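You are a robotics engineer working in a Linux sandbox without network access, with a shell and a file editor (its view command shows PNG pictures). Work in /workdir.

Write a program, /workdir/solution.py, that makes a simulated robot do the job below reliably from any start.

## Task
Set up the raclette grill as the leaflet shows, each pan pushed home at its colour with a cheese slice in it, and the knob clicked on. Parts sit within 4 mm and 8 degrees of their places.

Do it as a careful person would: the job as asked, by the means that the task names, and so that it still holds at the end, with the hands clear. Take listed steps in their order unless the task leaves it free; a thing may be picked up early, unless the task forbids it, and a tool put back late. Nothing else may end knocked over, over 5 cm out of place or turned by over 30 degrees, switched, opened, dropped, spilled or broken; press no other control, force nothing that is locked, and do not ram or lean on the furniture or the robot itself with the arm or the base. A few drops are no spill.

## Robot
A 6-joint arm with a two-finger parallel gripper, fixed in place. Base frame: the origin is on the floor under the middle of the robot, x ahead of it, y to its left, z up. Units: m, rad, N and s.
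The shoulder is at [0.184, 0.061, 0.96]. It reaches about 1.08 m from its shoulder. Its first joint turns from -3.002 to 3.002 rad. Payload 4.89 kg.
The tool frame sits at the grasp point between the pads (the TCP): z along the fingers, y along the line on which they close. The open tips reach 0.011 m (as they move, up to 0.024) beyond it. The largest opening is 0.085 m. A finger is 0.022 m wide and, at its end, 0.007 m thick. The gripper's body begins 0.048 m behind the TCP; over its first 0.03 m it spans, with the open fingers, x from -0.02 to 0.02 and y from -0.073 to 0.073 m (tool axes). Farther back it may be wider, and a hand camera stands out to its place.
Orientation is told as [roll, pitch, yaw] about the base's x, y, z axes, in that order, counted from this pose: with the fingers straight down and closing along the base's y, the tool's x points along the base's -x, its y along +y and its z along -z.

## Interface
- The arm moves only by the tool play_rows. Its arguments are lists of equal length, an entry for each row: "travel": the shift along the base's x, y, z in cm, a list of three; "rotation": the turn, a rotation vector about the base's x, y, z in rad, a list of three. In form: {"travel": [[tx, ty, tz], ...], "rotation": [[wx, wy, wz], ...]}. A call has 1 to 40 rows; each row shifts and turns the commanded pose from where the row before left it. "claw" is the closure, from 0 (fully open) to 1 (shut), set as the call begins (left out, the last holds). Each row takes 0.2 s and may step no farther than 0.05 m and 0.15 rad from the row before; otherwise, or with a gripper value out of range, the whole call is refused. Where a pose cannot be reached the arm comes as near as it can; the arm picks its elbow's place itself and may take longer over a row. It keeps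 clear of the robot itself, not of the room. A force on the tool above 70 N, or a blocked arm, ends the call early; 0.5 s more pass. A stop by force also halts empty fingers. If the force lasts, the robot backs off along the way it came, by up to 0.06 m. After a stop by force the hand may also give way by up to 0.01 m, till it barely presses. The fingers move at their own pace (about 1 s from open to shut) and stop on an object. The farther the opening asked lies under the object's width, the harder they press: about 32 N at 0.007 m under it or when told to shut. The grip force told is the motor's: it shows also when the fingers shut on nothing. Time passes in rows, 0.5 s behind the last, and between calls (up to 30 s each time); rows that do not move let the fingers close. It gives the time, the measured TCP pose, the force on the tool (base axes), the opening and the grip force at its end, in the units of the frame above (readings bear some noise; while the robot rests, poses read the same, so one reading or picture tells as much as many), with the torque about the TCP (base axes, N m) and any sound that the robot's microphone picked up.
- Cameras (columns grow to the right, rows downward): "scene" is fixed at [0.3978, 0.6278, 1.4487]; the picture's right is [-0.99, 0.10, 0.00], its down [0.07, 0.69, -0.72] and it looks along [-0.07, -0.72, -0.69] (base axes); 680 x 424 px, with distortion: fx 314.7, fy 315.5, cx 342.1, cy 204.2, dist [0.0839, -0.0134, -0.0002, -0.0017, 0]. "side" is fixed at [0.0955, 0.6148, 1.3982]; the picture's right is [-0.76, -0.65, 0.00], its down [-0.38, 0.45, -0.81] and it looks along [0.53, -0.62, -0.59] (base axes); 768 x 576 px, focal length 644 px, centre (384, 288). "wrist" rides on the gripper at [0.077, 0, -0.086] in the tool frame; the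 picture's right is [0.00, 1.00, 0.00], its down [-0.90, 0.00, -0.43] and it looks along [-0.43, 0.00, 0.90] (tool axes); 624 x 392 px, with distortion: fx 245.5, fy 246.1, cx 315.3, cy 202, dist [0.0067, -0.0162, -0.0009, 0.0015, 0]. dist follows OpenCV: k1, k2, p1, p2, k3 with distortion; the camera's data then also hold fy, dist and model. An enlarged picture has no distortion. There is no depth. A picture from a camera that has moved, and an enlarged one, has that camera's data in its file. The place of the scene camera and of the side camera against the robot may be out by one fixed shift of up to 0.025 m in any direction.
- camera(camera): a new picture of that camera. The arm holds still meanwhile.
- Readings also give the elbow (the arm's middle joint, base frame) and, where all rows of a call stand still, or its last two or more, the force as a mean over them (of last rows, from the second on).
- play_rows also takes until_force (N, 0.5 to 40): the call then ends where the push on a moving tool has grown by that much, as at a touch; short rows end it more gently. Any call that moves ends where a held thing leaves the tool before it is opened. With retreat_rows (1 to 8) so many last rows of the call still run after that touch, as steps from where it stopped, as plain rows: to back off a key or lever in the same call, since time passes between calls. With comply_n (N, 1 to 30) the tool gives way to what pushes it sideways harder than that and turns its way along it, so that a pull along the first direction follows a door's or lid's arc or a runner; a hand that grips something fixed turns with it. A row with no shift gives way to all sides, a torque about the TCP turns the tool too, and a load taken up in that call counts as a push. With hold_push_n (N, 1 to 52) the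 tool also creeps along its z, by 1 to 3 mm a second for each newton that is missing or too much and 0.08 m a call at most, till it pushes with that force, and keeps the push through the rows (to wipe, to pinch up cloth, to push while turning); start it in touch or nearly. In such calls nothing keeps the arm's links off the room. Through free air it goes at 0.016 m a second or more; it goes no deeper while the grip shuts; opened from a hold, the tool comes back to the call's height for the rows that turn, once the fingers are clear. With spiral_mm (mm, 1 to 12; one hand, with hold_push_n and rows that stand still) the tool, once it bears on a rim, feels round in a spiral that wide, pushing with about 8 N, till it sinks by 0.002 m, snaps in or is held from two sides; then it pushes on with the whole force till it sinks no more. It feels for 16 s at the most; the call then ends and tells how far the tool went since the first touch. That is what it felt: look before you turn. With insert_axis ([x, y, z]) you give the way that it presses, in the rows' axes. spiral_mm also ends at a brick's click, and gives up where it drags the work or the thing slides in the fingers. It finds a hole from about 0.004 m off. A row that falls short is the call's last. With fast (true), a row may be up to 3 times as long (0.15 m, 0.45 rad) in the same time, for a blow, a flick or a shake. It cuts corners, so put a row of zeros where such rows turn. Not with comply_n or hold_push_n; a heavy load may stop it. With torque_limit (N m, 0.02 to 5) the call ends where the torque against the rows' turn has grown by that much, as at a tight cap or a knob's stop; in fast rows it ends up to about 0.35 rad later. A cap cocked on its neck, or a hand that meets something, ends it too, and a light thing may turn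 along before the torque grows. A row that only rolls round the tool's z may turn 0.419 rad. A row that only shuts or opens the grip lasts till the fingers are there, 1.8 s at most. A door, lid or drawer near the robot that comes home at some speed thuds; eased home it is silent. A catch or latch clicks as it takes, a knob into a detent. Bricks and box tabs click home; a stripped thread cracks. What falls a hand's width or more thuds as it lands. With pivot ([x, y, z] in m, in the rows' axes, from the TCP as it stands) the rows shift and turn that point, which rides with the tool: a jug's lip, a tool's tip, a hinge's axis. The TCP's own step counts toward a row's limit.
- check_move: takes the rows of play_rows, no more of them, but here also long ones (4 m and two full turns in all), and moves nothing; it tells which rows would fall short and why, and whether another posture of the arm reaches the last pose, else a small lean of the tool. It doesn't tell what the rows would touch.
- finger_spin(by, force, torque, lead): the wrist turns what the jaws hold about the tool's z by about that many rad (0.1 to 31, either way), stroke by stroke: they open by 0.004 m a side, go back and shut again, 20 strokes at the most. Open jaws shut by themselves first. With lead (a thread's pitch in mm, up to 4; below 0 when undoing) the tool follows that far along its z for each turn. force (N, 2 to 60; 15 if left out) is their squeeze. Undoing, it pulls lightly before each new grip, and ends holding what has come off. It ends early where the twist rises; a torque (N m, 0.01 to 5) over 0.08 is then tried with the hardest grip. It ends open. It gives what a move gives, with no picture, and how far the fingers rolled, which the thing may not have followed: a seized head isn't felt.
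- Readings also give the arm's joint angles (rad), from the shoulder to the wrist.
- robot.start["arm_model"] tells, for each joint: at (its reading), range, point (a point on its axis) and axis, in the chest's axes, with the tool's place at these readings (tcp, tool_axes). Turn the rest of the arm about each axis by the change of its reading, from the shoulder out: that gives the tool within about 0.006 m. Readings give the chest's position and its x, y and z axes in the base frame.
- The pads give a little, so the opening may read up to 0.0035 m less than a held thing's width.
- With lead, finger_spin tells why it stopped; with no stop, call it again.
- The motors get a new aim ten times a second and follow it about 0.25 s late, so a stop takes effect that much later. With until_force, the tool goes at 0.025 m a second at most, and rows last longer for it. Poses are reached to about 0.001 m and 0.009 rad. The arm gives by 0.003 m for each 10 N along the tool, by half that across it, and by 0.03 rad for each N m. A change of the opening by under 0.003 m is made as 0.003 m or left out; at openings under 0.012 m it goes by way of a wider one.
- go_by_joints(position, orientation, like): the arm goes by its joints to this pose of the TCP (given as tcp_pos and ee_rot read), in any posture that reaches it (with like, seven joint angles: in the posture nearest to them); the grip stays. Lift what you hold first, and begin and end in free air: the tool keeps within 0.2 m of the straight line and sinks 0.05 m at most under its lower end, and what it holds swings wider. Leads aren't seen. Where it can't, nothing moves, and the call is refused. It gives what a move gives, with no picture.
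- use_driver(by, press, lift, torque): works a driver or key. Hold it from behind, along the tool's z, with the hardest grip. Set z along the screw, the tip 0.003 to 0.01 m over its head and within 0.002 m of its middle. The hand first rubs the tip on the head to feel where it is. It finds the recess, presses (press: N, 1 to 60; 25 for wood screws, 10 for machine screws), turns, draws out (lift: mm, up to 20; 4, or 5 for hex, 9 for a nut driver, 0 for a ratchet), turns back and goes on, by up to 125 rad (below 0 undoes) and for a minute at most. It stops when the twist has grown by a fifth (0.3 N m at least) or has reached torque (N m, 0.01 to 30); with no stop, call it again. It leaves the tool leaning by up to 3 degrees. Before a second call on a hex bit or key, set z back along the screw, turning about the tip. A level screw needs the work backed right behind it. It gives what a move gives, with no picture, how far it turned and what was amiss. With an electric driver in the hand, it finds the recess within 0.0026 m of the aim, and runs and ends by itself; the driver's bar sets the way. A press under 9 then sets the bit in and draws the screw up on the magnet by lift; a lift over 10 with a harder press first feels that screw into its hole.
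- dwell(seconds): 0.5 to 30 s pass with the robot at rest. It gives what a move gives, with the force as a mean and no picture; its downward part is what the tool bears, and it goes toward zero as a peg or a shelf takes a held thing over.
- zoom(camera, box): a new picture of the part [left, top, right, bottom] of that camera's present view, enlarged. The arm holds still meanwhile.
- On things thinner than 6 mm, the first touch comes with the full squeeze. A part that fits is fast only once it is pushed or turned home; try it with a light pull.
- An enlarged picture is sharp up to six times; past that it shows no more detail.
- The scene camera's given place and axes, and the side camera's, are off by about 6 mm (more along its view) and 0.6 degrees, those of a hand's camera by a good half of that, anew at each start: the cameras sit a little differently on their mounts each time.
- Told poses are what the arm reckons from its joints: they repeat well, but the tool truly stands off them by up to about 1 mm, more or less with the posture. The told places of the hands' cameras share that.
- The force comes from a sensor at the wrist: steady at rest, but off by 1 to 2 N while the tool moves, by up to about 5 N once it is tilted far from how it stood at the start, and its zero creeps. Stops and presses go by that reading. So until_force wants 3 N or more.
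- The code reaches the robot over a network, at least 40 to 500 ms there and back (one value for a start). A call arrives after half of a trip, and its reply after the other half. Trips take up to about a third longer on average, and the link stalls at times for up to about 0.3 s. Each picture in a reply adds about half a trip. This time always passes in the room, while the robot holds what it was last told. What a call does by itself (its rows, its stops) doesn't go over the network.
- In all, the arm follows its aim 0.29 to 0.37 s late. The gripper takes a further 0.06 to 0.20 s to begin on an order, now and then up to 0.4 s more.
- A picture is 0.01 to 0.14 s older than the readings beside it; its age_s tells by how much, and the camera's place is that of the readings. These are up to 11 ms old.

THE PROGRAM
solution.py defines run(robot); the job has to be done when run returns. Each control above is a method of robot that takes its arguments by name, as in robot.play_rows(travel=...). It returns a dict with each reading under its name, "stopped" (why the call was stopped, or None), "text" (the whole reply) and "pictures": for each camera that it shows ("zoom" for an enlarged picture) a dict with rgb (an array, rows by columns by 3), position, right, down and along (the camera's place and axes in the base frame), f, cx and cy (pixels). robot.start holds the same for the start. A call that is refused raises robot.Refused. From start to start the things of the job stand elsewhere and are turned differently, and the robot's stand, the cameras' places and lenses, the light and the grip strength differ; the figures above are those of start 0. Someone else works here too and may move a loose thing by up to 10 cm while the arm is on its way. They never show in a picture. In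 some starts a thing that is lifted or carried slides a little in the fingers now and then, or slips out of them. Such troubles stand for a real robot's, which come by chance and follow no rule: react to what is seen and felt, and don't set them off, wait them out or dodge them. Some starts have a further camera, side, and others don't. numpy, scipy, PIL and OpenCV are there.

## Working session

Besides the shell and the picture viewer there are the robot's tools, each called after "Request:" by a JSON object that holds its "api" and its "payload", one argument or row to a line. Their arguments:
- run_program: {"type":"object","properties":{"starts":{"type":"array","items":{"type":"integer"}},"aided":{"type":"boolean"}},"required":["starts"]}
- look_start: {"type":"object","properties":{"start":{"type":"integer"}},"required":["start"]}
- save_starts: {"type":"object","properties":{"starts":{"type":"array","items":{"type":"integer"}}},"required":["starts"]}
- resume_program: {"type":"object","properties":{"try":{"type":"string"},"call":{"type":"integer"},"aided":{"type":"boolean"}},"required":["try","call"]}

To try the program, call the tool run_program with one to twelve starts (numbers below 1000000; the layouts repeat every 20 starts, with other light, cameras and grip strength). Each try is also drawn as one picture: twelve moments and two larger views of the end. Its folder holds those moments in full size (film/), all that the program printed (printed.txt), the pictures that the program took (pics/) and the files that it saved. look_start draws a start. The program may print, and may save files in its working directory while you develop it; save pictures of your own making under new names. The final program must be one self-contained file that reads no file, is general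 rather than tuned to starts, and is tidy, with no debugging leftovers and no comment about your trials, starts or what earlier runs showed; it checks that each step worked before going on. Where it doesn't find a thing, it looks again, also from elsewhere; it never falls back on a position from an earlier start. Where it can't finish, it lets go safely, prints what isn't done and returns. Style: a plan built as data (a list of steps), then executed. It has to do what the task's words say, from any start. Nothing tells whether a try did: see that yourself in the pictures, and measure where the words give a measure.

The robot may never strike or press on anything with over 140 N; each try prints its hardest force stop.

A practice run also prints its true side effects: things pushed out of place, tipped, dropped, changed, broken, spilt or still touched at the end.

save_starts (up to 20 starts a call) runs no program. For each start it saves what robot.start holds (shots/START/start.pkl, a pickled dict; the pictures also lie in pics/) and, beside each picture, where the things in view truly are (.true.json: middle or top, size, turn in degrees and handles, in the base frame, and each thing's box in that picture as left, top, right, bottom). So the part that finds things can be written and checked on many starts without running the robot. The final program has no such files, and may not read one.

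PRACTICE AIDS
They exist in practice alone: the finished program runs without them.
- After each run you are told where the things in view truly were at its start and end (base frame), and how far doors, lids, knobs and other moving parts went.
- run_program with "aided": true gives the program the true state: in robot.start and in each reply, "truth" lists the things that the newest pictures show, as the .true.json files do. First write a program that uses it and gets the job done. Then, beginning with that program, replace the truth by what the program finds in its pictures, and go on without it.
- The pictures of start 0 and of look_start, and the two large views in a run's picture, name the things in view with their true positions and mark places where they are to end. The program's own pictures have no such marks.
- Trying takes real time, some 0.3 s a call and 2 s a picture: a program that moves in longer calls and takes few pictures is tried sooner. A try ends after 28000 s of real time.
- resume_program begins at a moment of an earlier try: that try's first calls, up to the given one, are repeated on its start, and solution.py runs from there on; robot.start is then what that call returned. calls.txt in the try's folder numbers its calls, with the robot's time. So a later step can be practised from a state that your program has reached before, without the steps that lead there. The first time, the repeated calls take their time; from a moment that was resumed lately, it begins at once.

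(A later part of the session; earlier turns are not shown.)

```bash
cd /workdir; wc -l src/*.py dev/hooks.py; cat src/10_geometry.py src/20_shapes.py
```

```text
  134 src/10_geometry.py
   75 src/20_shapes.py
  278 src/30_vision.py
  121 src/40_arm.py
  138 src/50_kinds.py
  269 src/60_scene.py
  242 src/70_job.py
  104 dev/hooks.py
 1361 total
"""Sets up the raclette grill as its leaflet shows.

Every part is found by fitting its outline in pictures of the wrist camera, looked at again in
the fingers, eased into its place under a force guard, and checked there by picture.
Lengths are in mm and angles in degrees; a pose is a 4 x 4 matrix.
"""
import copy
import itertools
from contextlib import suppress
from dataclasses import dataclass
from functools import lru_cache

import cv2
import numpy as np
from scipy.spatial import ConvexHull
from scipy.spatial.transform import Rotation

inv = np.linalg.inv
norm = np.linalg.norm


# ---------------------------------------------------------------- poses and solids

def shift(x=0.0, y=0.0, z=0.0):
    pose = np.eye(4)
    pose[:3, 3] = x, y, z
    return pose


def turn(x=0.0, y=0.0, z=0.0):
    """The turn by the rotation vector (x, y, z)."""
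    pose = np.eye(4)
    pose[:3, :3] = Rotation.from_rotvec([x, y, z], degrees=True).as_matrix()
    return pose


def turn_of(pose):
    return Rotation.from_matrix(pose[:3, :3]).as_rotvec(degrees=True)


def spot(pose):
    return pose[:3, 3]


def moved(pose, points):
    return np.asarray(points, float) @ pose[:3, :3].T + pose[:3, 3]


def heading(pose):
    return np.degrees(np.arctan2(pose[1, 0], pose[0, 0]))


def slant(direction):
    """The angle between a unit vector and straight up."""
    return np.degrees(np.arccos(np.clip(direction[2], -1, 1)))


class Solid:
    """A convex piece of one colour (None: it only hides and obstructs)."""

    def __init__(self, colour, points):
        hull = ConvexHull(points)
        self.colour = colour
        self.points = hull.points[hull.vertices]
        self.planes = np.unique(hull.equations.round(5), axis=0)
        self.middle = (self.points.min(0) + self.points.max(0)) / 2
        self.radius = norm(self.points - self.middle, axis=1).max()

    def at(self, pose):
        solid = copy.copy(self)
        solid.points, solid.middle = moved(pose, self.points), moved(pose, self.middle)
        solid.planes = self.planes @ inv(pose)
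        return solid

    def distance(self, points):
        """A lower bound of each point's distance, negative inside."""
        return (points @ self.planes[:, :3].T + self.planes[:, 3]).max(axis=1)

    def gap(self, other):
        """A lower bound of the gap to another solid, negative where they overlap."""
        return max((b.points @ a.planes[:, :3].T + a.planes[:, 3]).min(axis=0).max()
                   for a, b in ((self, other), (other, self)))

    def hides(self, eye, points, margin, beyond=1.0):
        """Whether the sight lines from eye to points pass through the solid grown by margin."""
        start = self.planes[:, :3] @ eye + self.planes[:, 3] - margin
        rate = (points - eye) @ self.planes[:, :3].T
        crossing = -start / np.where(rate == 0, 1e-9, rate)
        enter = np.where(rate < 0, crossing, 0).max(axis=1)
        leave = np.where(rate >= 0, crossing, beyond).min(axis=1)
        return enter < leave


class Hollow(Solid):
    """The outside of a vessel: it has an outline, but hides nothing by itself."""

    def hides(self, eye, points, margin, beyond=1.0):
        return np.zeros(len(points), bool)


def block(colour, xs, ys, zs, corner=0.0, edge=0.0):
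    """A box whose upright corners and whose level edges are rounded by these radii."""
    corner = max(corner, edge)
    arc = np.radians(np.linspace(0, 90, 7 if corner > 8 else 3))
    points = []
    for lean in np.radians([0, 45, 90] if edge else [0]):
        reach, rise = corner - edge * (1 - np.cos(lean)), edge * (1 - np.sin(lean))
        for i, j, z in itertools.product((0, 1), (0, 1), (zs[0] + rise, zs[1] - rise)):
            points += [(xs[i] + (2 * i - 1) * (reach * np.cos(a) - corner),
                        ys[j] + (2 * j - 1) * (reach * np.sin(a) - corner), z) for a in arc]
    return Solid(colour, np.array(points))


def lathed(*profile):
    """Points on circles about the z axis, one for each (radius, z)."""
    return np.array([(radius * np.cos(a), radius * np.sin(a), z)
                     for a in np.radians(range(0, 360, 12)) for radius, z in profile])


def about(middle, size):
    return middle - size / 2, middle + size / 2


def clear(body, poses, obstacles, margin):
    """Whether the body keeps the margin from all obstacles at each of the poses."""
    middles, radii = np.array([o.middle for o in obstacles]), np.array([o.radius for o in obstacles])
    for pose, solid in itertools.product(poses, body):
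        solid = solid.at(pose)
        near = np.flatnonzero(norm(middles - solid.middle, axis=1) < radii + solid.radius + margin)
        if any(solid.gap(obstacles[i]) < margin for i in near):
            return False
    return True


# ---------------------------------------------------------------- the kit and the hand
# Each part's frame lies under its middle. The grill's x points to its knob, its y to its back.

LANES = (-103.5, -34.5, 34.5, 103.5)
SLOTS = [(-155, y) for y in (40.5, 13.5, -13.5, -40.5)]
SHAFT = (155, -14.8)
PAN_COLOURS = ("red", "yellow", "green", "blue")
BOWL = 35.3

GRILL = [
    block("orange", (138, 172), (-56, 56), (4, 79), edge=2),
    block("orange", (-172, -138), (-56, 56), (4, 79)),
    block(None, (-138, 138), (-56, 56), (4, 20)),
    block(None, (-138, 138), (-56, -44), (66, 77)),
    block(None, (-138, 138), (44, 56), (66, 77)),
    block(None, (-138, 138), (33, 56), (20, 36)),
    block(None, (-138, 138), about(-15.5, 6), (57, 63)),
    block(None, (-138, 138), about(15.5, 6), (57, 63)),
    block(None, (-1.5, 1.5), (-53, 53), (70, 77)),
    block("line", about(SHAFT[0], 5.5), about(SHAFT[1], 5.5), (79, 88)),
    *[block("line", about(x, 10.3), about(y, 24), (79, 79.1)) for x, y in SLOTS],
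]


def pan(colour):
    return [block(colour, about(0, 16.3), (-67, -6.2), (5, 18), edge=2.7),
            Hollow("grey", block(None, about(0, 63.4), about(BOWL, 63.4), (0, 12.3), corner=6, edge=3).points),
            block(None, (-6.5, 6.5), (-7, 4), (8, 12)),
            *[block(None, about(side, 1), about(BOWL, 54), (3, 11.3)) for side in (-30, 30)],
            *[block(None, about(0, 54), about(BOWL + side, 1), (3, 11.3)) for side in (-30, 30)]]


PLATE = [block("grey", (-67, 67), (-52, 52), (0, 4.1)),
         block("black", (-22, 22), about(45, 12), (4.1, 28), edge=2)]
RIBBED = PLATE + [block("line", about(14 * i, 3), (-46, 33), (4.1, 5.3)) for i in range(-4, 5)]
PANCAKE = PLATE + [Hollow("line", lathed((radius, 4.4), (radius, 4.5)) + (x, -6.1, 0))
                   for x in (-32.1, 32.1) for radius in (26.5, 28.9)]
SLICE = [block("cream", (-25, 25), (-25, 25), (0, 8), edge=1.4)]
KNOB = [Solid("grey", lathed((13.2, 0), (13.7, 4), (13.7, 17.5), (12.2, 20)))]
SCRAPER = [block("wood", about(0, 12.1), about(0, 7.3), (57, 112), edge=2.2),
           Solid("wood", [(i * x, j * y, z) for i in (-1, 1) for j in (-1, 1)
                           for x, y, z in ((10.2, 1.5, 0), (10.2, 2.5, 14), (10.2, 2.5, 48), (5.5, 2.5, 59.5))])]
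TRAY = [block("tray", about(0, 331), about(0, 246), (7, 14), corner=20),
        block(None, about(0, 331), about(0, 246), (0, 6))]
TRAY_RIMS = [block(None, about(side * 161, 9), about(0, 246), (0, 14)) for side in (-1, 1)] + [
    block(None, about(0, 331), about(side * 118.5, 9), (0, 14)) for side in (-1, 1)]
SLICE_HOLDER = [block(None, (-21, 21), (-25, -13), about(4, 22))]
SCRAPER_HOLDER = [block(None, (-15, 15), (-8, 8), (0, 24))]
ROOM = [block(None, (-800, 800), (-260, 600), (-40, 0)),  # the table, and where the leaflet leans
        Solid(None, [(x, y, z) for x in (-215, 215) for y, z in ((172, 0), (272, 320), (450, 0), (450, 320))])]


def fingertip(opening):
    """How far the fingertips reach beyond the tool frame."""
    return np.sqrt(57.15 ** 2 - (opening / 2 - 6) ** 2) - 32.7


@lru_cache(maxsize=64)
def fingers(opening):
    """Bounds of the two fingers and their links in the tool frame."""
    tip, half = fingertip(opening), opening / 2

    def piece(side, *sections):
        return Solid(None, [(x, side * y, z) for z, width, ys in sections for x in (-width, width) for y in ys])

    return [solid for side in (-1, 1) for solid in (
        piece(side, (tip, 9, (half, half + 7)), (tip - 7, 11, (half, half + 13)), (tip - 38, 13.5, (half, half + 16))),
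        piece(side, (tip - 30, 13.5, (half + 3, half + 14)), (tip - 44, 13.5, (half, half + 31)),
              (-45, 20, (half / 2, half / 5 + 64)), (-100, 20, (0, 66))))]


HAND = [block(None, (-38, 38), (-38, 38), (-240, -85), corner=20), block(None, (-55, -33), (-25, 25), (-130, -83))]
CAMERA = [block(None, (64, 95), (-25, 25), (-125, -82))]
```

```bash
cd /workdir; cat src/30_vision.py
```

```text
# ---------------------------------------------------------------- seeing

SHADES = {  # how each material looks, from deep shade to glare
    "grey": "0a0a0a 1a120e 1a1616 2a2616 2a2a2e 3a3a3e 5e626a 868a92 e2daea",
    "tray": "22160e 2a1e16 322622 4a3226 5a3a2a 5a3a2a 563e32 624232 724e3a 6a5246 6e5242 967e72",
    "table": "16222a 2a3e4e 324e62 3a5a72 4e7a96 82ceea",
    "orange": "52261e 662616 5a3a3a 963216 da5a2e e65a26 de662e fa7a36 e27a56 f69642 f6925a faae5e eeaa86 eecebe",
    "red": "be221e ea2e2a ca3e3e de8a8e",
    "yellow": "966e1a eaca2e eeda42 f2f26a f6feb2",
    "green": "2a522a 3e9646 a6deba",
    "blue": "121e3e 224292 3a7aea 668ade a6c2ee",
    "cream": "3a2e16 624a1e 9e8a46 a68e42 f2d26e ded282 f2e6a2 f6feda",
    "wood": "362616 56321a 423a2a 825a32 86623a 926a3e 927246 9a7e52 a6966e f6ba72 eace9a d6d2b6 faeac6 eef2e6",
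}
BACKGROUNDS = ("grey", "tray", "table", "orange")
LOOKALIKES = {"yellow": ("cream", "wood"), "cream": ("yellow", "wood"), "wood": ("cream",),
              "orange": ("red", "yellow", "cream")}
TABLE_TINT = np.array([0.68, 1.02, 1.30])


def colour_tables():
    """For each material, how likely it is against the backgrounds at each colour of a 64 x 64 x 64 cube."""
    def tint(rgb):
        r, g, b = np.log(np.float32(rgb) + 12).T
        glare = np.clip((np.max(rgb, axis=1) - 215) / 40, 0, 1)
        return np.stack([r - g, g - b, (r + g + b) / 15 + 0.2 * glare], axis=1)

    cube = tint(np.indices((64, 64, 64)).reshape(3, -1).T * 4 + 2)
    likeness = {}
    for name, shades in SHADES.items():
        tints = tint([list(bytes.fromhex(shade)) for shade in shades.split()])
        gaps = [norm(cube - one, axis=1) / (0.06 + 0.08 * norm(one[:2])) for one in tints]
        likeness[name] = np.float32(sum((1 + gap ** 2 / 4) ** -4 for gap in gaps)).reshape(64, 64, 64)
    return {name: value / (sum(likeness[other] for other in {name, *BACKGROUNDS}) + 0.01)
            for name, value in likeness.items()}


COLOURS = colour_tables()


def white_balance(rgb):
    """The gains that give the blue table its usual tint."""
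    r, g, b = np.moveaxis(np.float32(rgb), 2, 0)
    table = np.float32(rgb)[(g > 1.2 * r + 5) & (b > 1.05 * g) & (b < 1.6 * g) & (b < 250)]
    if len(table) < 2000:
        return np.ones(3)
    return TABLE_TINT / np.median(table / table.mean(axis=1, keepdims=True), axis=0)


def sample(image, pixels):
    count = pixels.size // 2
    rows = np.resize(np.float32(pixels), (count // 256 + 1, 256, 2))
    values = cv2.remap(image, rows, None, cv2.INTER_LINEAR, borderMode=cv2.BORDER_REPLICATE)
    return values.reshape((-1,) + image.shape[2:])[:count].reshape(pixels.shape[:-1] + image.shape[2:])


def camera_pose(picture):
    pose = shift(*1000 * np.array(picture["position"]))
    pose[:3, :3] = Rotation.from_matrix(np.array([picture[k] for k in ("right", "down", "along")]).T).as_matrix()
    return pose


class View:
    """One undistorted picture of the wrist camera, and the hand as it stood."""

    def __init__(self, picture, tool, opening, mount, gains):
        self.told, self.mount, self.tool, self.opening = camera_pose(picture), mount, tool, opening
        self.focal, self.centre = picture["f"], np.array([picture["cx"], picture["cy"]])
        self.rgb = cv2.GaussianBlur(np.float32(picture["rgb"] * gains).clip(0, 255), (0, 0), 0.8)
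        self.size = np.array(self.rgb.shape[1::-1])
        self.hand = (HAND + fingers(round(opening)), tool)
        self.maps = {}

    @property
    def camera(self):
        return self.told @ self.mount

    def project(self, points):
        local = moved(inv(self.camera), points)
        return self.centre + self.focal * local[..., :2] / np.maximum(local[..., 2:], 1)

    def frames(self, pixels, margin=3):
        return ((pixels > margin) & (pixels < self.size - 1 - margin)).all(axis=-1)

    def map(self, colour):
        """Each pixel's likeness to a colour; "line" is an edge between any two colours."""
        if colour not in self.maps:
            if colour == "line":
                self.maps[colour] = np.zeros(self.rgb.shape[:2], np.float32)
            elif colour == "black":
                self.maps[colour] = self.map("grey") * np.exp(-self.rgb.mean(axis=2) / 90)
            else:
                r, g, b = np.moveaxis(np.uint8(self.rgb) // 4, 2, 0)
                self.maps[colour] = COLOURS[colour][r, g, b]
        return self.maps[colour]

    def blank(self, shape, pose):
        """Takes a known thing's colours out of the picture, lest it be found again as another."""
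        for solid in shape:
            corners = moved(pose, solid.points)
            if solid.colour in SHADES and moved(inv(self.camera), corners)[:, 2].min() > 10:
                ring = cv2.convexHull(np.int32(self.project(corners)))
                for colour in (solid.colour, *LOOKALIKES.get(solid.colour, ())):
                    cv2.fillConvexPoly(self.map(colour), ring, 0)


def outline(view, shape, pose, screens=(), spacing=6.0):
    """Points on the unhidden outline of each solid: (colour, points, outward directions)."""
    eye = spot(view.camera)
    pieces = []
    for solid in shape:
        if solid.colour:
            corners = moved(pose, solid.points)
            pixels = view.project(corners)
            ring = cv2.convexHull(np.float32(pixels), returnPoints=False)[:, 0]
            ring = np.append(ring, ring[0])
            way = np.r_[0, np.cumsum(norm(np.diff(pixels[ring], axis=0), axis=1))]
            stops = np.linspace(0, way[-1], int(np.clip(way[-1] / spacing, 8, 250)), endpoint=False)
            side = np.searchsorted(way, stops, side="right") - 1
            run = corners[ring[side + 1]] - corners[ring[side]]
            points = corners[ring[side]] + run * ((stops - way[side]) / np.diff(way)[side])[:, None]
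            outward = np.cross(run, points - eye)
            pieces.append((solid, points, outward / norm(outward, axis=1)[:, None]))
    owners = np.concatenate([[shape.index(solid)] * len(points) for solid, points, _ in pieces])
    colours = np.array([shape[owner].colour for owner in owners])
    points, outward = (np.vstack([piece[k] for piece in pieces]) for k in (1, 2))
    seen = np.ones(len(points), bool)
    for solids, place in [(shape, pose), *screens]:
        own = solids is shape and place is pose
        local_eye, local = moved(inv(place), eye), moved(inv(place), points + 0.6 * outward)
        rays = (local - local_eye) / norm(local - local_eye, axis=1)[:, None]
        for index, solid in enumerate(solids):
            near = norm(np.cross(rays, solid.middle - local_eye), axis=1) < solid.radius + 2
            near &= seen & ~(own & (owners == index))
            if near.any():
                blends = (colours[near] == solid.colour) & (solid.colour != "line")
                seen[near] = ~solid.hides(local_eye, local[near], -0.2 if own else 1.0,
                                          np.where(blends, 1.1, 1.0)[:, None])
    return colours[seen], points[seen], outward[seen]


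@dataclass
class Edges:
    """What a picture shows along an outline."""
    points: np.ndarray
    outward: np.ndarray
    gap: np.ndarray       # from the outline outward to the edge found
    trust: np.ndarray     # 0 to 1: how sharp that edge is, and how well its colours suit
    fill: np.ndarray      # 0 to 1: how far the solid's colour reaches up to the outline and no farther, if it has one
    noise: np.ndarray

    def weights(self, reach):
        return self.trust / (1 + (self.gap / np.maximum(self.noise, reach / 4)) ** 2) / self.noise ** 2

    def support(self):
        edge = np.minimum(self.trust * 2.5, 1) * np.exp(-(self.gap / self.noise) ** 2 / 8)
        return np.nanmean([edge, self.fill], axis=0)


def find_edges(view, shape, pose, reach, screens=()):
    """The likeliest edge within reach of each point of the outline. Mere lines count only at the least reach."""
    shape = [solid for solid in shape if solid.colour != "line" or reach <= 1]
    colours, points, outward = outline(view, shape, pose, screens)
    framed = view.frames(view.project(points))
    colours, points, outward = colours[framed], points[framed], outward[framed]
    if not len(points):
        return Edges(points, outward, *np.zeros((4, 0)))
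    across = view.project(points + outward) - view.project(points)
    pixel = 1 / norm(across, axis=1)
    side = int(np.clip(0.8 / np.median(pixel), 2, 5))
    span = int(reach / np.median(pixel)) + 2 + side
    steps = np.arange(-span, span + 1)
    path = view.project(points)[:, None] + (across * pixel[:, None])[:, None] * steps[:, None]
    rgb = sample(view.rgb, path)
    around, change = cv2.blur(rgb, (2 * side + 3, 1)) + 15, np.gradient(rgb, axis=1)
    level = around.mean(axis=2)
    shading = change.mean(axis=2) / level
    slope = np.hypot(shading, 1.5 * norm(change - around * shading[..., None], axis=2) / level)
    sharp = slope / (slope + 0.018)
    suits, fill = np.full(slope.shape, 0.5), np.full(len(points), np.nan)
    for colour in set(colours) - {"line"}:
        likeness = sample(view.map(colour), path[colours == colour])
        drop = np.roll(likeness, side, axis=1) - np.roll(likeness, -side, axis=1)
        suits[colours == colour] = np.clip(0.1 * np.roll(likeness, side, axis=1) + drop, 0.02, 1)
        inner, outer = likeness[:, span - side - 1], likeness[:, span + side + 2]
        fill[colours == colour] = inner * (1 - 0.8 * outer)
    peak = (slope >= np.roll(slope, 1, axis=1)) & (slope > np.roll(slope, -1, axis=1))
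    trust = sharp ** 2 * suits * peak * (abs(steps) <= span - side)
    best = np.argmax(trust * np.exp(-(steps / (span - side)) ** 2), axis=1).clip(1, 2 * span - 1)
    rows = np.arange(len(points))
    before, top, after = (slope[rows, best + k] for k in (-1, 0, 1))
    fine = np.clip((after - before) / (2 * (2 * top - before - after) + 1e-6), -0.5, 0.5)
    gap, trust, noise = (steps[best] + fine) * pixel, trust[rows, best], np.hypot(0.25, 0.5 * pixel)
    return Edges(points, outward, gap, trust, fill, noise)


def levers(edges, frame):
    """How each edge point moves outward with a shift and a turn of frame."""
    outward = edges.outward @ frame[:3, :3]
    return np.c_[outward, np.radians(np.cross(moved(inv(frame), edges.points), outward))]


def twist(amounts):
    return shift(*amounts[:3]) @ turn(*amounts[3:])


FINE = (1, 1, 1)  # how far from the outline edges are sought, round by round
REACHES = (5, 4, 3, 2, 1.5, 1, 1)
INDEPENDENT = 0.1  # neighbouring outline points err alike, so each counts for less


def fit(views, shape, pose, spread, frame=None, screens=(), reaches=REACHES, credit=0):
    """Refines a pose, which may be out by spread along and about the axes of frame.

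    Gives the pose and the share of its outline that the pictures bear out; credit is a number
    of further outline points that are taken on trust.
    """
    frame = shift(*spot(pose)) if frame is None else frame
    relative, amounts = inv(frame) @ pose, np.zeros(6)
    stiffness = np.diag(1 / np.maximum(spread, 1e-3) ** 2)
    for reach in reaches:
        normal, pull = stiffness.copy(), -stiffness @ amounts
        for view in views:
            edges = find_edges(view, shape, pose, reach, [view.hand, *screens])
            rows = levers(edges, frame @ shift(*amounts[:3]))
            weighted = rows.T * edges.weights(reach) * INDEPENDENT
            normal, pull = normal + weighted @ rows, pull + weighted @ edges.gap
        amounts = amounts + np.linalg.solve(normal, pull)
        pose = frame @ twist(amounts) @ relative
    support = np.concatenate([find_edges(view, shape, pose, 1, [view.hand, *screens]).support() for view in views])
    return pose, (support.sum() + credit) / (len(support) + credit + 5)


def calibrate(views, grill):
    """Finds how the camera truly sits on the hand, together with the grill's pose."""
    start, amounts = grill, np.zeros(12)
    stiffness = np.diag(1 / np.array([20, 20, 20, 0.01, 0.01, 5] + [3] * 3 + [0.5] * 3) ** 2)
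    for reach in (10, 10, 8, 8, 6, 6) + REACHES:
        normal, pull = stiffness.copy(), -stiffness @ amounts
        for view in views:
            edges = find_edges(view, GRILL, grill, reach, [view.hand])
            rows = np.c_[levers(edges, grill), -levers(edges, view.camera)]
            weighted = rows.T * edges.weights(reach) * INDEPENDENT
            normal, pull = normal + weighted @ rows, pull + weighted @ edges.gap
        amounts = amounts + np.linalg.solve(normal, pull)
        grill = start @ twist(amounts[:6])
        for view in views:
            view.mount = twist(amounts[6:])
    return views[0].mount, grill


def rough_poses(view, shape, rests, ground, grain):
    """Poses on the ground points, the likeliest first, at which the shape's colours fill its outline."""
    shape = [solid for solid in shape if solid.colour in (*SHADES, None)]
    coloured = [solid for solid in shape if solid.colour]
    pixel = np.median(norm(ground - spot(view.camera), axis=1)) / view.focal
    maps = {solid.colour: cv2.GaussianBlur(view.map(solid.colour), (0, 0), 0.4 * grain / pixel) for solid in coloured}
    found = []
    for rest in rests:
        likely = ground
        for solid in coloured:
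            pixels = view.project(likely + moved(rest, solid.middle))
            likely = likely[view.frames(pixels) & (sample(maps[solid.colour], pixels) > 0.2)]
        tiles = likely[:, :2] // (15 * grain) @ [1000, 1]
        for tile in np.unique(tiles):
            places = likely[tiles == tile]
            middle = places.mean(axis=0)
            colours, points, outward = outline(view, shape, shift(*middle) @ rest, (), 2 * grain / pixel)
            scores = np.zeros(len(places))
            for colour in set(colours):
                rim, step = points[colours == colour] - middle, 0.8 * grain * outward[colours == colour]
                inner, outer = (view.project(places[:, None] + rim + k * step) for k in (-1, 1))
                contrast = sample(maps[colour], inner) - sample(maps[colour], outer)
                scores += (contrast * view.frames(outer, 0)).sum(axis=1) / (len(colours) + 5)
            found.append((scores.max(), shift(*places[scores.argmax()]) @ rest))
    return [pose for score, pose in sorted(found, key=lambda item: -item[0]) if score > 0.1]
```

```bash
cd /workdir; cat src/40_arm.py src/50_kinds.py
```

```text
# ---------------------------------------------------------------- the arm

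DOWN = turn(y=180)  # the tool with its fingers straight down


class Trouble(Exception):
    """Something went otherwise than planned, and has to be looked at afresh."""


def wrist_middle(pose):
    """The tool's yaw at which the last joint is in the middle of its range."""
    x, y = spot(pose)[:2] - (60, 0)
    return np.degrees(np.arctan2(y, x) - np.arcsin(min(1, 133 / np.hypot(x, y))))


def bearing(pose):
    """A tool pose as position, yaw within the last joint's range, and lean about x and y."""
    z, w = Rotation.from_matrix((pose @ DOWN)[:3, :3]).as_quat()[2:]
    middle = wrist_middle(pose)
    yaw = middle + (np.degrees(2 * np.arctan2(z, w)) - middle + 180) % 360 - 180
    return np.r_[spot(pose), yaw, turn_of(turn(z=-yaw) @ pose @ DOWN)[:2]]


def stance(x, y, z, yaw, roll=0.0, pitch=0.0):
    return shift(x, y, z) @ turn(z=yaw) @ turn(roll, pitch) @ DOWN


def path(poses, stride, swing):
    """The poses after the first, with more between them so that no step exceeds stride or swing."""
    steps = []
    for start, end in zip(map(bearing, poses), map(bearing, poses[1:])):
        count = int(max(norm((end - start)[:3]) / stride, norm((end - start)[3:]) / swing)) + 1
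        steps += [stance(*between) for between in np.linspace(start, end, count + 1)[1:]]
    return steps


def rows(poses):
    pairs = list(zip(poses, poses[1:]))
    return dict(travel=[((spot(b) - spot(a)) / 10).tolist() for a, b in pairs],
                rotation=[np.radians(turn_of(b @ inv(a))).tolist() for a, b in pairs])


class Arm:
    def __init__(self, robot):
        self.robot, self.snaps, self.mount, self.gains = robot, 0, np.eye(4), None
        self.still_holds = lambda: False  # asked when the robot reports that a held thing has left
        self.read(robot.start)
        self.lens = (robot.start["pictures"] if "wrist" in robot.start["pictures"]
                     else robot.camera(camera="wrist")["pictures"])["wrist"]
        self.eye = inv(self.pose) @ camera_pose(self.lens)

    def read(self, reply):
        roll, pitch, yaw = np.degrees(reply["ee_rot"])
        self.pose = shift(*1000 * np.array(reply["tcp_pos"])) @ turn(z=yaw) @ turn(y=pitch) @ turn(x=roll) @ DOWN
        self.opening, self.burden = 1000 * reply["opening"], -reply["wrist_force"][2]
        self.snaps += any("heard" in line and "snap" in line for line in reply["text"].splitlines())
        return reply["stopped"] or ""

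    def body(self, opening=None):
        return HAND + CAMERA + fingers(round(self.opening if opening is None else opening))

    def reaches(self, poses):
        steps = [self.pose] + path([self.pose, *poses], 200, 45)
        try:
            return "every row is in reach" in self.robot.check_move(**rows(steps))["text"]
        except self.robot.Refused:
            return False

    def move(self, *poses, stride=40, guard=None):
        """Goes through the poses; tells whether it got there before the force grew by guard."""
        stops = [self.pose] + [pose for pose in poses for _ in range(2)]  # a still row keeps each corner sharp
        steps = [self.pose] + path(stops, stride, np.clip(stride / 4, 1, 7.5))
        options = {"until_force": guard} if guard else {}
        while len(steps) > 1:
            stopped = self.read(self.robot.play_rows(**rows(steps[:41]), **options))
            if not stopped:
                steps = steps[40:]
            elif "left the tool" in stopped:
                if not self.still_holds():
                    raise Trouble("it slipped out of the fingers")
                nearest = np.argmin([norm(bearing(step) - bearing(self.pose)) for step in steps[:41]])
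                steps = [self.pose] + path([self.pose, *steps[nearest + 1:]], stride, 7.5)
            elif guard:
                return False
            else:
                raise Trouble(stopped)
        if norm(spot(self.pose) - spot(poses[-1])) > 10:
            raise Trouble("the arm fell short")
        return True

    def grip(self, opening):
        if min(opening, self.opening) < 84:
            claw = float(np.clip(1 - opening / 85, 0, 1))
            self.read(self.robot.play_rows(travel=[[0, 0, 0]], rotation=[[0, 0, 0]], claw=claw))

    def click(self):
        """Presses what it holds down, feeling round for the seat, and tells whether it was heard to snap on."""
        before = self.snaps
        self.read(self.robot.play_rows(**rows([self.pose] * 6), hold_push_n=28, spiral_mm=4, insert_axis=[0, 0, -1]))
        return self.snaps > before

    def rest(self):
        self.read(self.robot.dwell(seconds=0.8))

    def view(self, points):
        """A picture from where the hand stands, enlarged to the points."""
        self.rest()
        local = moved(inv(self.pose @ self.eye @ self.mount), points)
        size = np.array(self.lens["rgb"].shape[1::-1])
        pixels = self.lens["f"] * local[:, :2] / np.maximum(local[:, 2:], 1) + (self.lens["cx"], self.lens["cy"])
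        low, high = pixels.min(axis=0).clip(0, size), pixels.max(axis=0).clip(0, size)
        half = size / 2 * np.clip(max((high - low) / size), 1 / 5, 1)
        middle = ((low + high) / 2).clip(half, size - half)
        box = np.int32(np.r_[middle - half, middle + half]).tolist()
        picture = self.robot.zoom(camera="wrist", box=box)["pictures"]["zoom"]
        self.pose = camera_pose(picture) @ inv(self.eye)
        if self.gains is None:
            self.gains = white_balance(picture["rgb"])
        return View(picture, self.pose, self.opening, self.mount, self.gains)


# ---------------------------------------------------------------- how each kind of part is handled

SAME = np.eye(4)
ALLOWED = (3.6, 7)  # a little inside the 4 mm and 8 degrees that the task allows

# How far a pose may be out, along and about x, y and z.
STEADY = (1, 1, 0.02, 0.02, 0.02, 0.4)
NEARLY = (4, 4, 0.1, 0.02, 0.02, 1)
LEVEL = (8, 8, 0.5, 0.02, 0.02, 20)
SEATED = (3, 3, 2, 2, 2, 2.5)
TILTED = (8, 8, 8, 15, 15, 15)
SLID = [(2, 0.02, 2, 0.02, 3, 0.02), (4, 0.02, 5, 0.02, 10, 0.02)]  # between the pads, in the tool's axes


def spun(pose, step, span=360):
    return [turn(z=angle) @ pose for angle in np.arange(0, span, step)]


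@dataclass
class Grasp:
    """The fingertips' place in the part's frame, and the part's width between them."""
    tip: tuple
    spin: float
    lean: float
    width: float

    @property
    def tool(self):
        return stance(*self.tip, self.spin, 0, self.lean) @ shift(z=-fingertip(self.width))


@dataclass
class Leg:
    """A guarded stretch of the way in. A touch within slack of its end counts as getting there."""
    end: np.ndarray
    stride: float
    guard: float = 4
    slack: float = 1


@dataclass
class Kind:
    shape: list
    rests: list                # poses on level ground as it is laid out
    least_support: float
    strays: list = ()          # further poses on level ground, once it has fallen or been moved
    twins: list = (SAME,)      # turns that leave it looking the same
    grasps: list = ()          # the best first
    endings: list = (SAME,)    # poses against its seat at which it may be let go
    entry: tuple = (0, 0, 45)  # where it is lined up, from that ending
    way_in: list = ()
    tolerance: tuple = ALLOWED
    weight: float = 0.3
    lift: float = 30
    draw: float = 0            # how far it has to be drawn back to come free of the grill
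    squeeze: float = 85        # how far under its width the fingers are told to shut
    shows: bool = False        # whether the camera sees enough of it in the fingers
    clicks: bool = False
    holder: list = ()
    grain: float = 3           # the step in which it is searched for


def pan_kind(colour):
    """A pan is set down in the mouth of its lane and slid home between the pointed dividers."""
    return Kind(
        pan(colour), spun(SAME, 10), 0.45,
        grasps=[Grasp((0, y, 5), 90, lean, 16) for y in (-55, -35) for lean in (14, 0, -15)], entry=(0, -102, 20),
        way_in=[Leg(shift(0, -79, 20), 5), Leg(shift(0, -79, 0), 2, 3, 17), Leg(shift(0, -5, 1), 4, 6),
                Leg(shift(0, 1.2, 0.5), 1, 4, 5)],
        tolerance=(2.5, 3), weight=1.4, draw=100)


def plate_kind(shape, side):
    """A plate is set down on its outer back corner, slid against the two walls there, and levelled."""
    def tipped(x, y, z, outward, backward):
        corner = np.array([67 * side, 52, 0])
        return shift(x * side, y, z) @ shift(*corner) @ turn(-backward, outward * side) @ shift(*-corner)

    return Kind(
        shape, spun(SAME, 10), 0.42,
        grasps=[Grasp((0, 45, 11), spin, lean, 12) for lean in (0, 15, -15) for spin in (0, 180)],
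        way_in=[Leg(tipped(-3, -3, 12, 3.5, 4), 5), Leg(tipped(-3, -3, -1.5, 3.5, 4), 1.5, 3, 9),
                *[Leg(tipped(x, y, -0.7, outward, backward), 2, 12, 5) for x, y, outward, backward in (
                    (1.7, -3, 3.5, 4), (1.7, -3, 0, 4), (1.2, 1.7, 0, 4), (0.8, 1.2, 0, 0))]],
        tolerance=(3, 3), weight=2.7, grain=6)


ON_EDGE = shift(0, 4, 25) @ turn(x=90)
SLICE_KIND = Kind(
    SLICE, [turn(z=angle) @ ON_EDGE for angle in (75, 90, 105)], 0.5, strays=spun(SAME, 15, 90) + spun(ON_EDGE, 15, 180),
    twins=spun(SAME, 90) + spun(shift(z=8) @ turn(y=180), 90),
    grasps=[Grasp((0, 11, z), 90 * side, lean * side, 50) for z, lean in ((4, 60), (4.5, 25), (1.5, 0)) for side in (1, -1)],
    endings=spun(shift(0, -24.2, 1.5) @ turn(x=25) @ shift(0, 25, 0), 90), entry=(0, 0, 35),
    way_in=[Leg(shift(z=4), 5), Leg(SAME, 1.5, 3, 3)], squeeze=2.5, shows=True, holder=SLICE_HOLDER)
KNOB_KIND = Kind(
    KNOB, [SAME], 0.33, strays=spun(shift(0, 10, 14) @ turn(x=90), 20), twins=spun(SAME, 90),
    grasps=[Grasp((0, 0, 9), spin, 0, 27.5) for spin in (0, 45)], endings=spun(SAME, 90),
    way_in=[Leg(shift(z=16), 5), Leg(shift(z=8), 1.5, 3, 8)], tolerance=(3.6, 90), clicks=True)
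SCRAPER_KIND = Kind(
    SCRAPER, [turn(z=90)], 0.33, strays=spun(shift(0, 56, 3.6) @ turn(x=90), 6), twins=spun(SAME, 180),
    grasps=[Grasp((0, 0, 92), 0, 0, 7)] + [Grasp((0, -1.5, 92), 90, lean, 12) for lean in (-45, 45)],
    endings=spun(SAME, 180) + spun(shift(z=22), 180), entry=(0, 0, 55),
    way_in=[Leg(shift(z=7), 3), Leg(shift(z=-0.7), 1.5, 3, 8)], lift=45, shows=True, holder=SCRAPER_HOLDER)
GRILL_KIND = Kind(GRILL, [turn(z=angle) for angle in range(-130, -49, 5)], 0.35, grain=8)
TRAY_KIND = Kind(TRAY, [turn(z=angle) for angle in range(-25, 26, 5)], 0.4, grain=8)


class Part:
    """A thing whose pose is kept against what bears it: the hand, the grill, a pan, or else the room."""

    def __init__(self, name, kind):
        self.name, self.kind, self.base, self.local = name, kind, None, None
        self.doubtful, self.laid_out, self.searches = True, True, 0

    @property
    def known(self):
        return self.local is not None and (not isinstance(self.base, Part) or self.base.known)

    @property
    def pose(self):
        return self.local if self.base is None else self.base.pose @ self.local

    @property
    def middle(self):
        points = np.vstack([solid.points for solid in self.kind.shape])
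        return moved(self.pose, (points.min(axis=0) + points.max(axis=0)) / 2)

    def set(self, pose, base=None):
        self.base, self.local = base, pose if base is None else inv(base.pose) @ pose

    def rides(self, base):
        return self.base is base or isinstance(self.base, Part) and self.base.rides(base)

    def surround(self, margin):
        points = np.vstack([moved(self.pose, solid.points) for solid in self.kind.shape])
        return np.vstack([points + margin * step for step in np.r_[np.eye(3), -np.eye(3)]])
```

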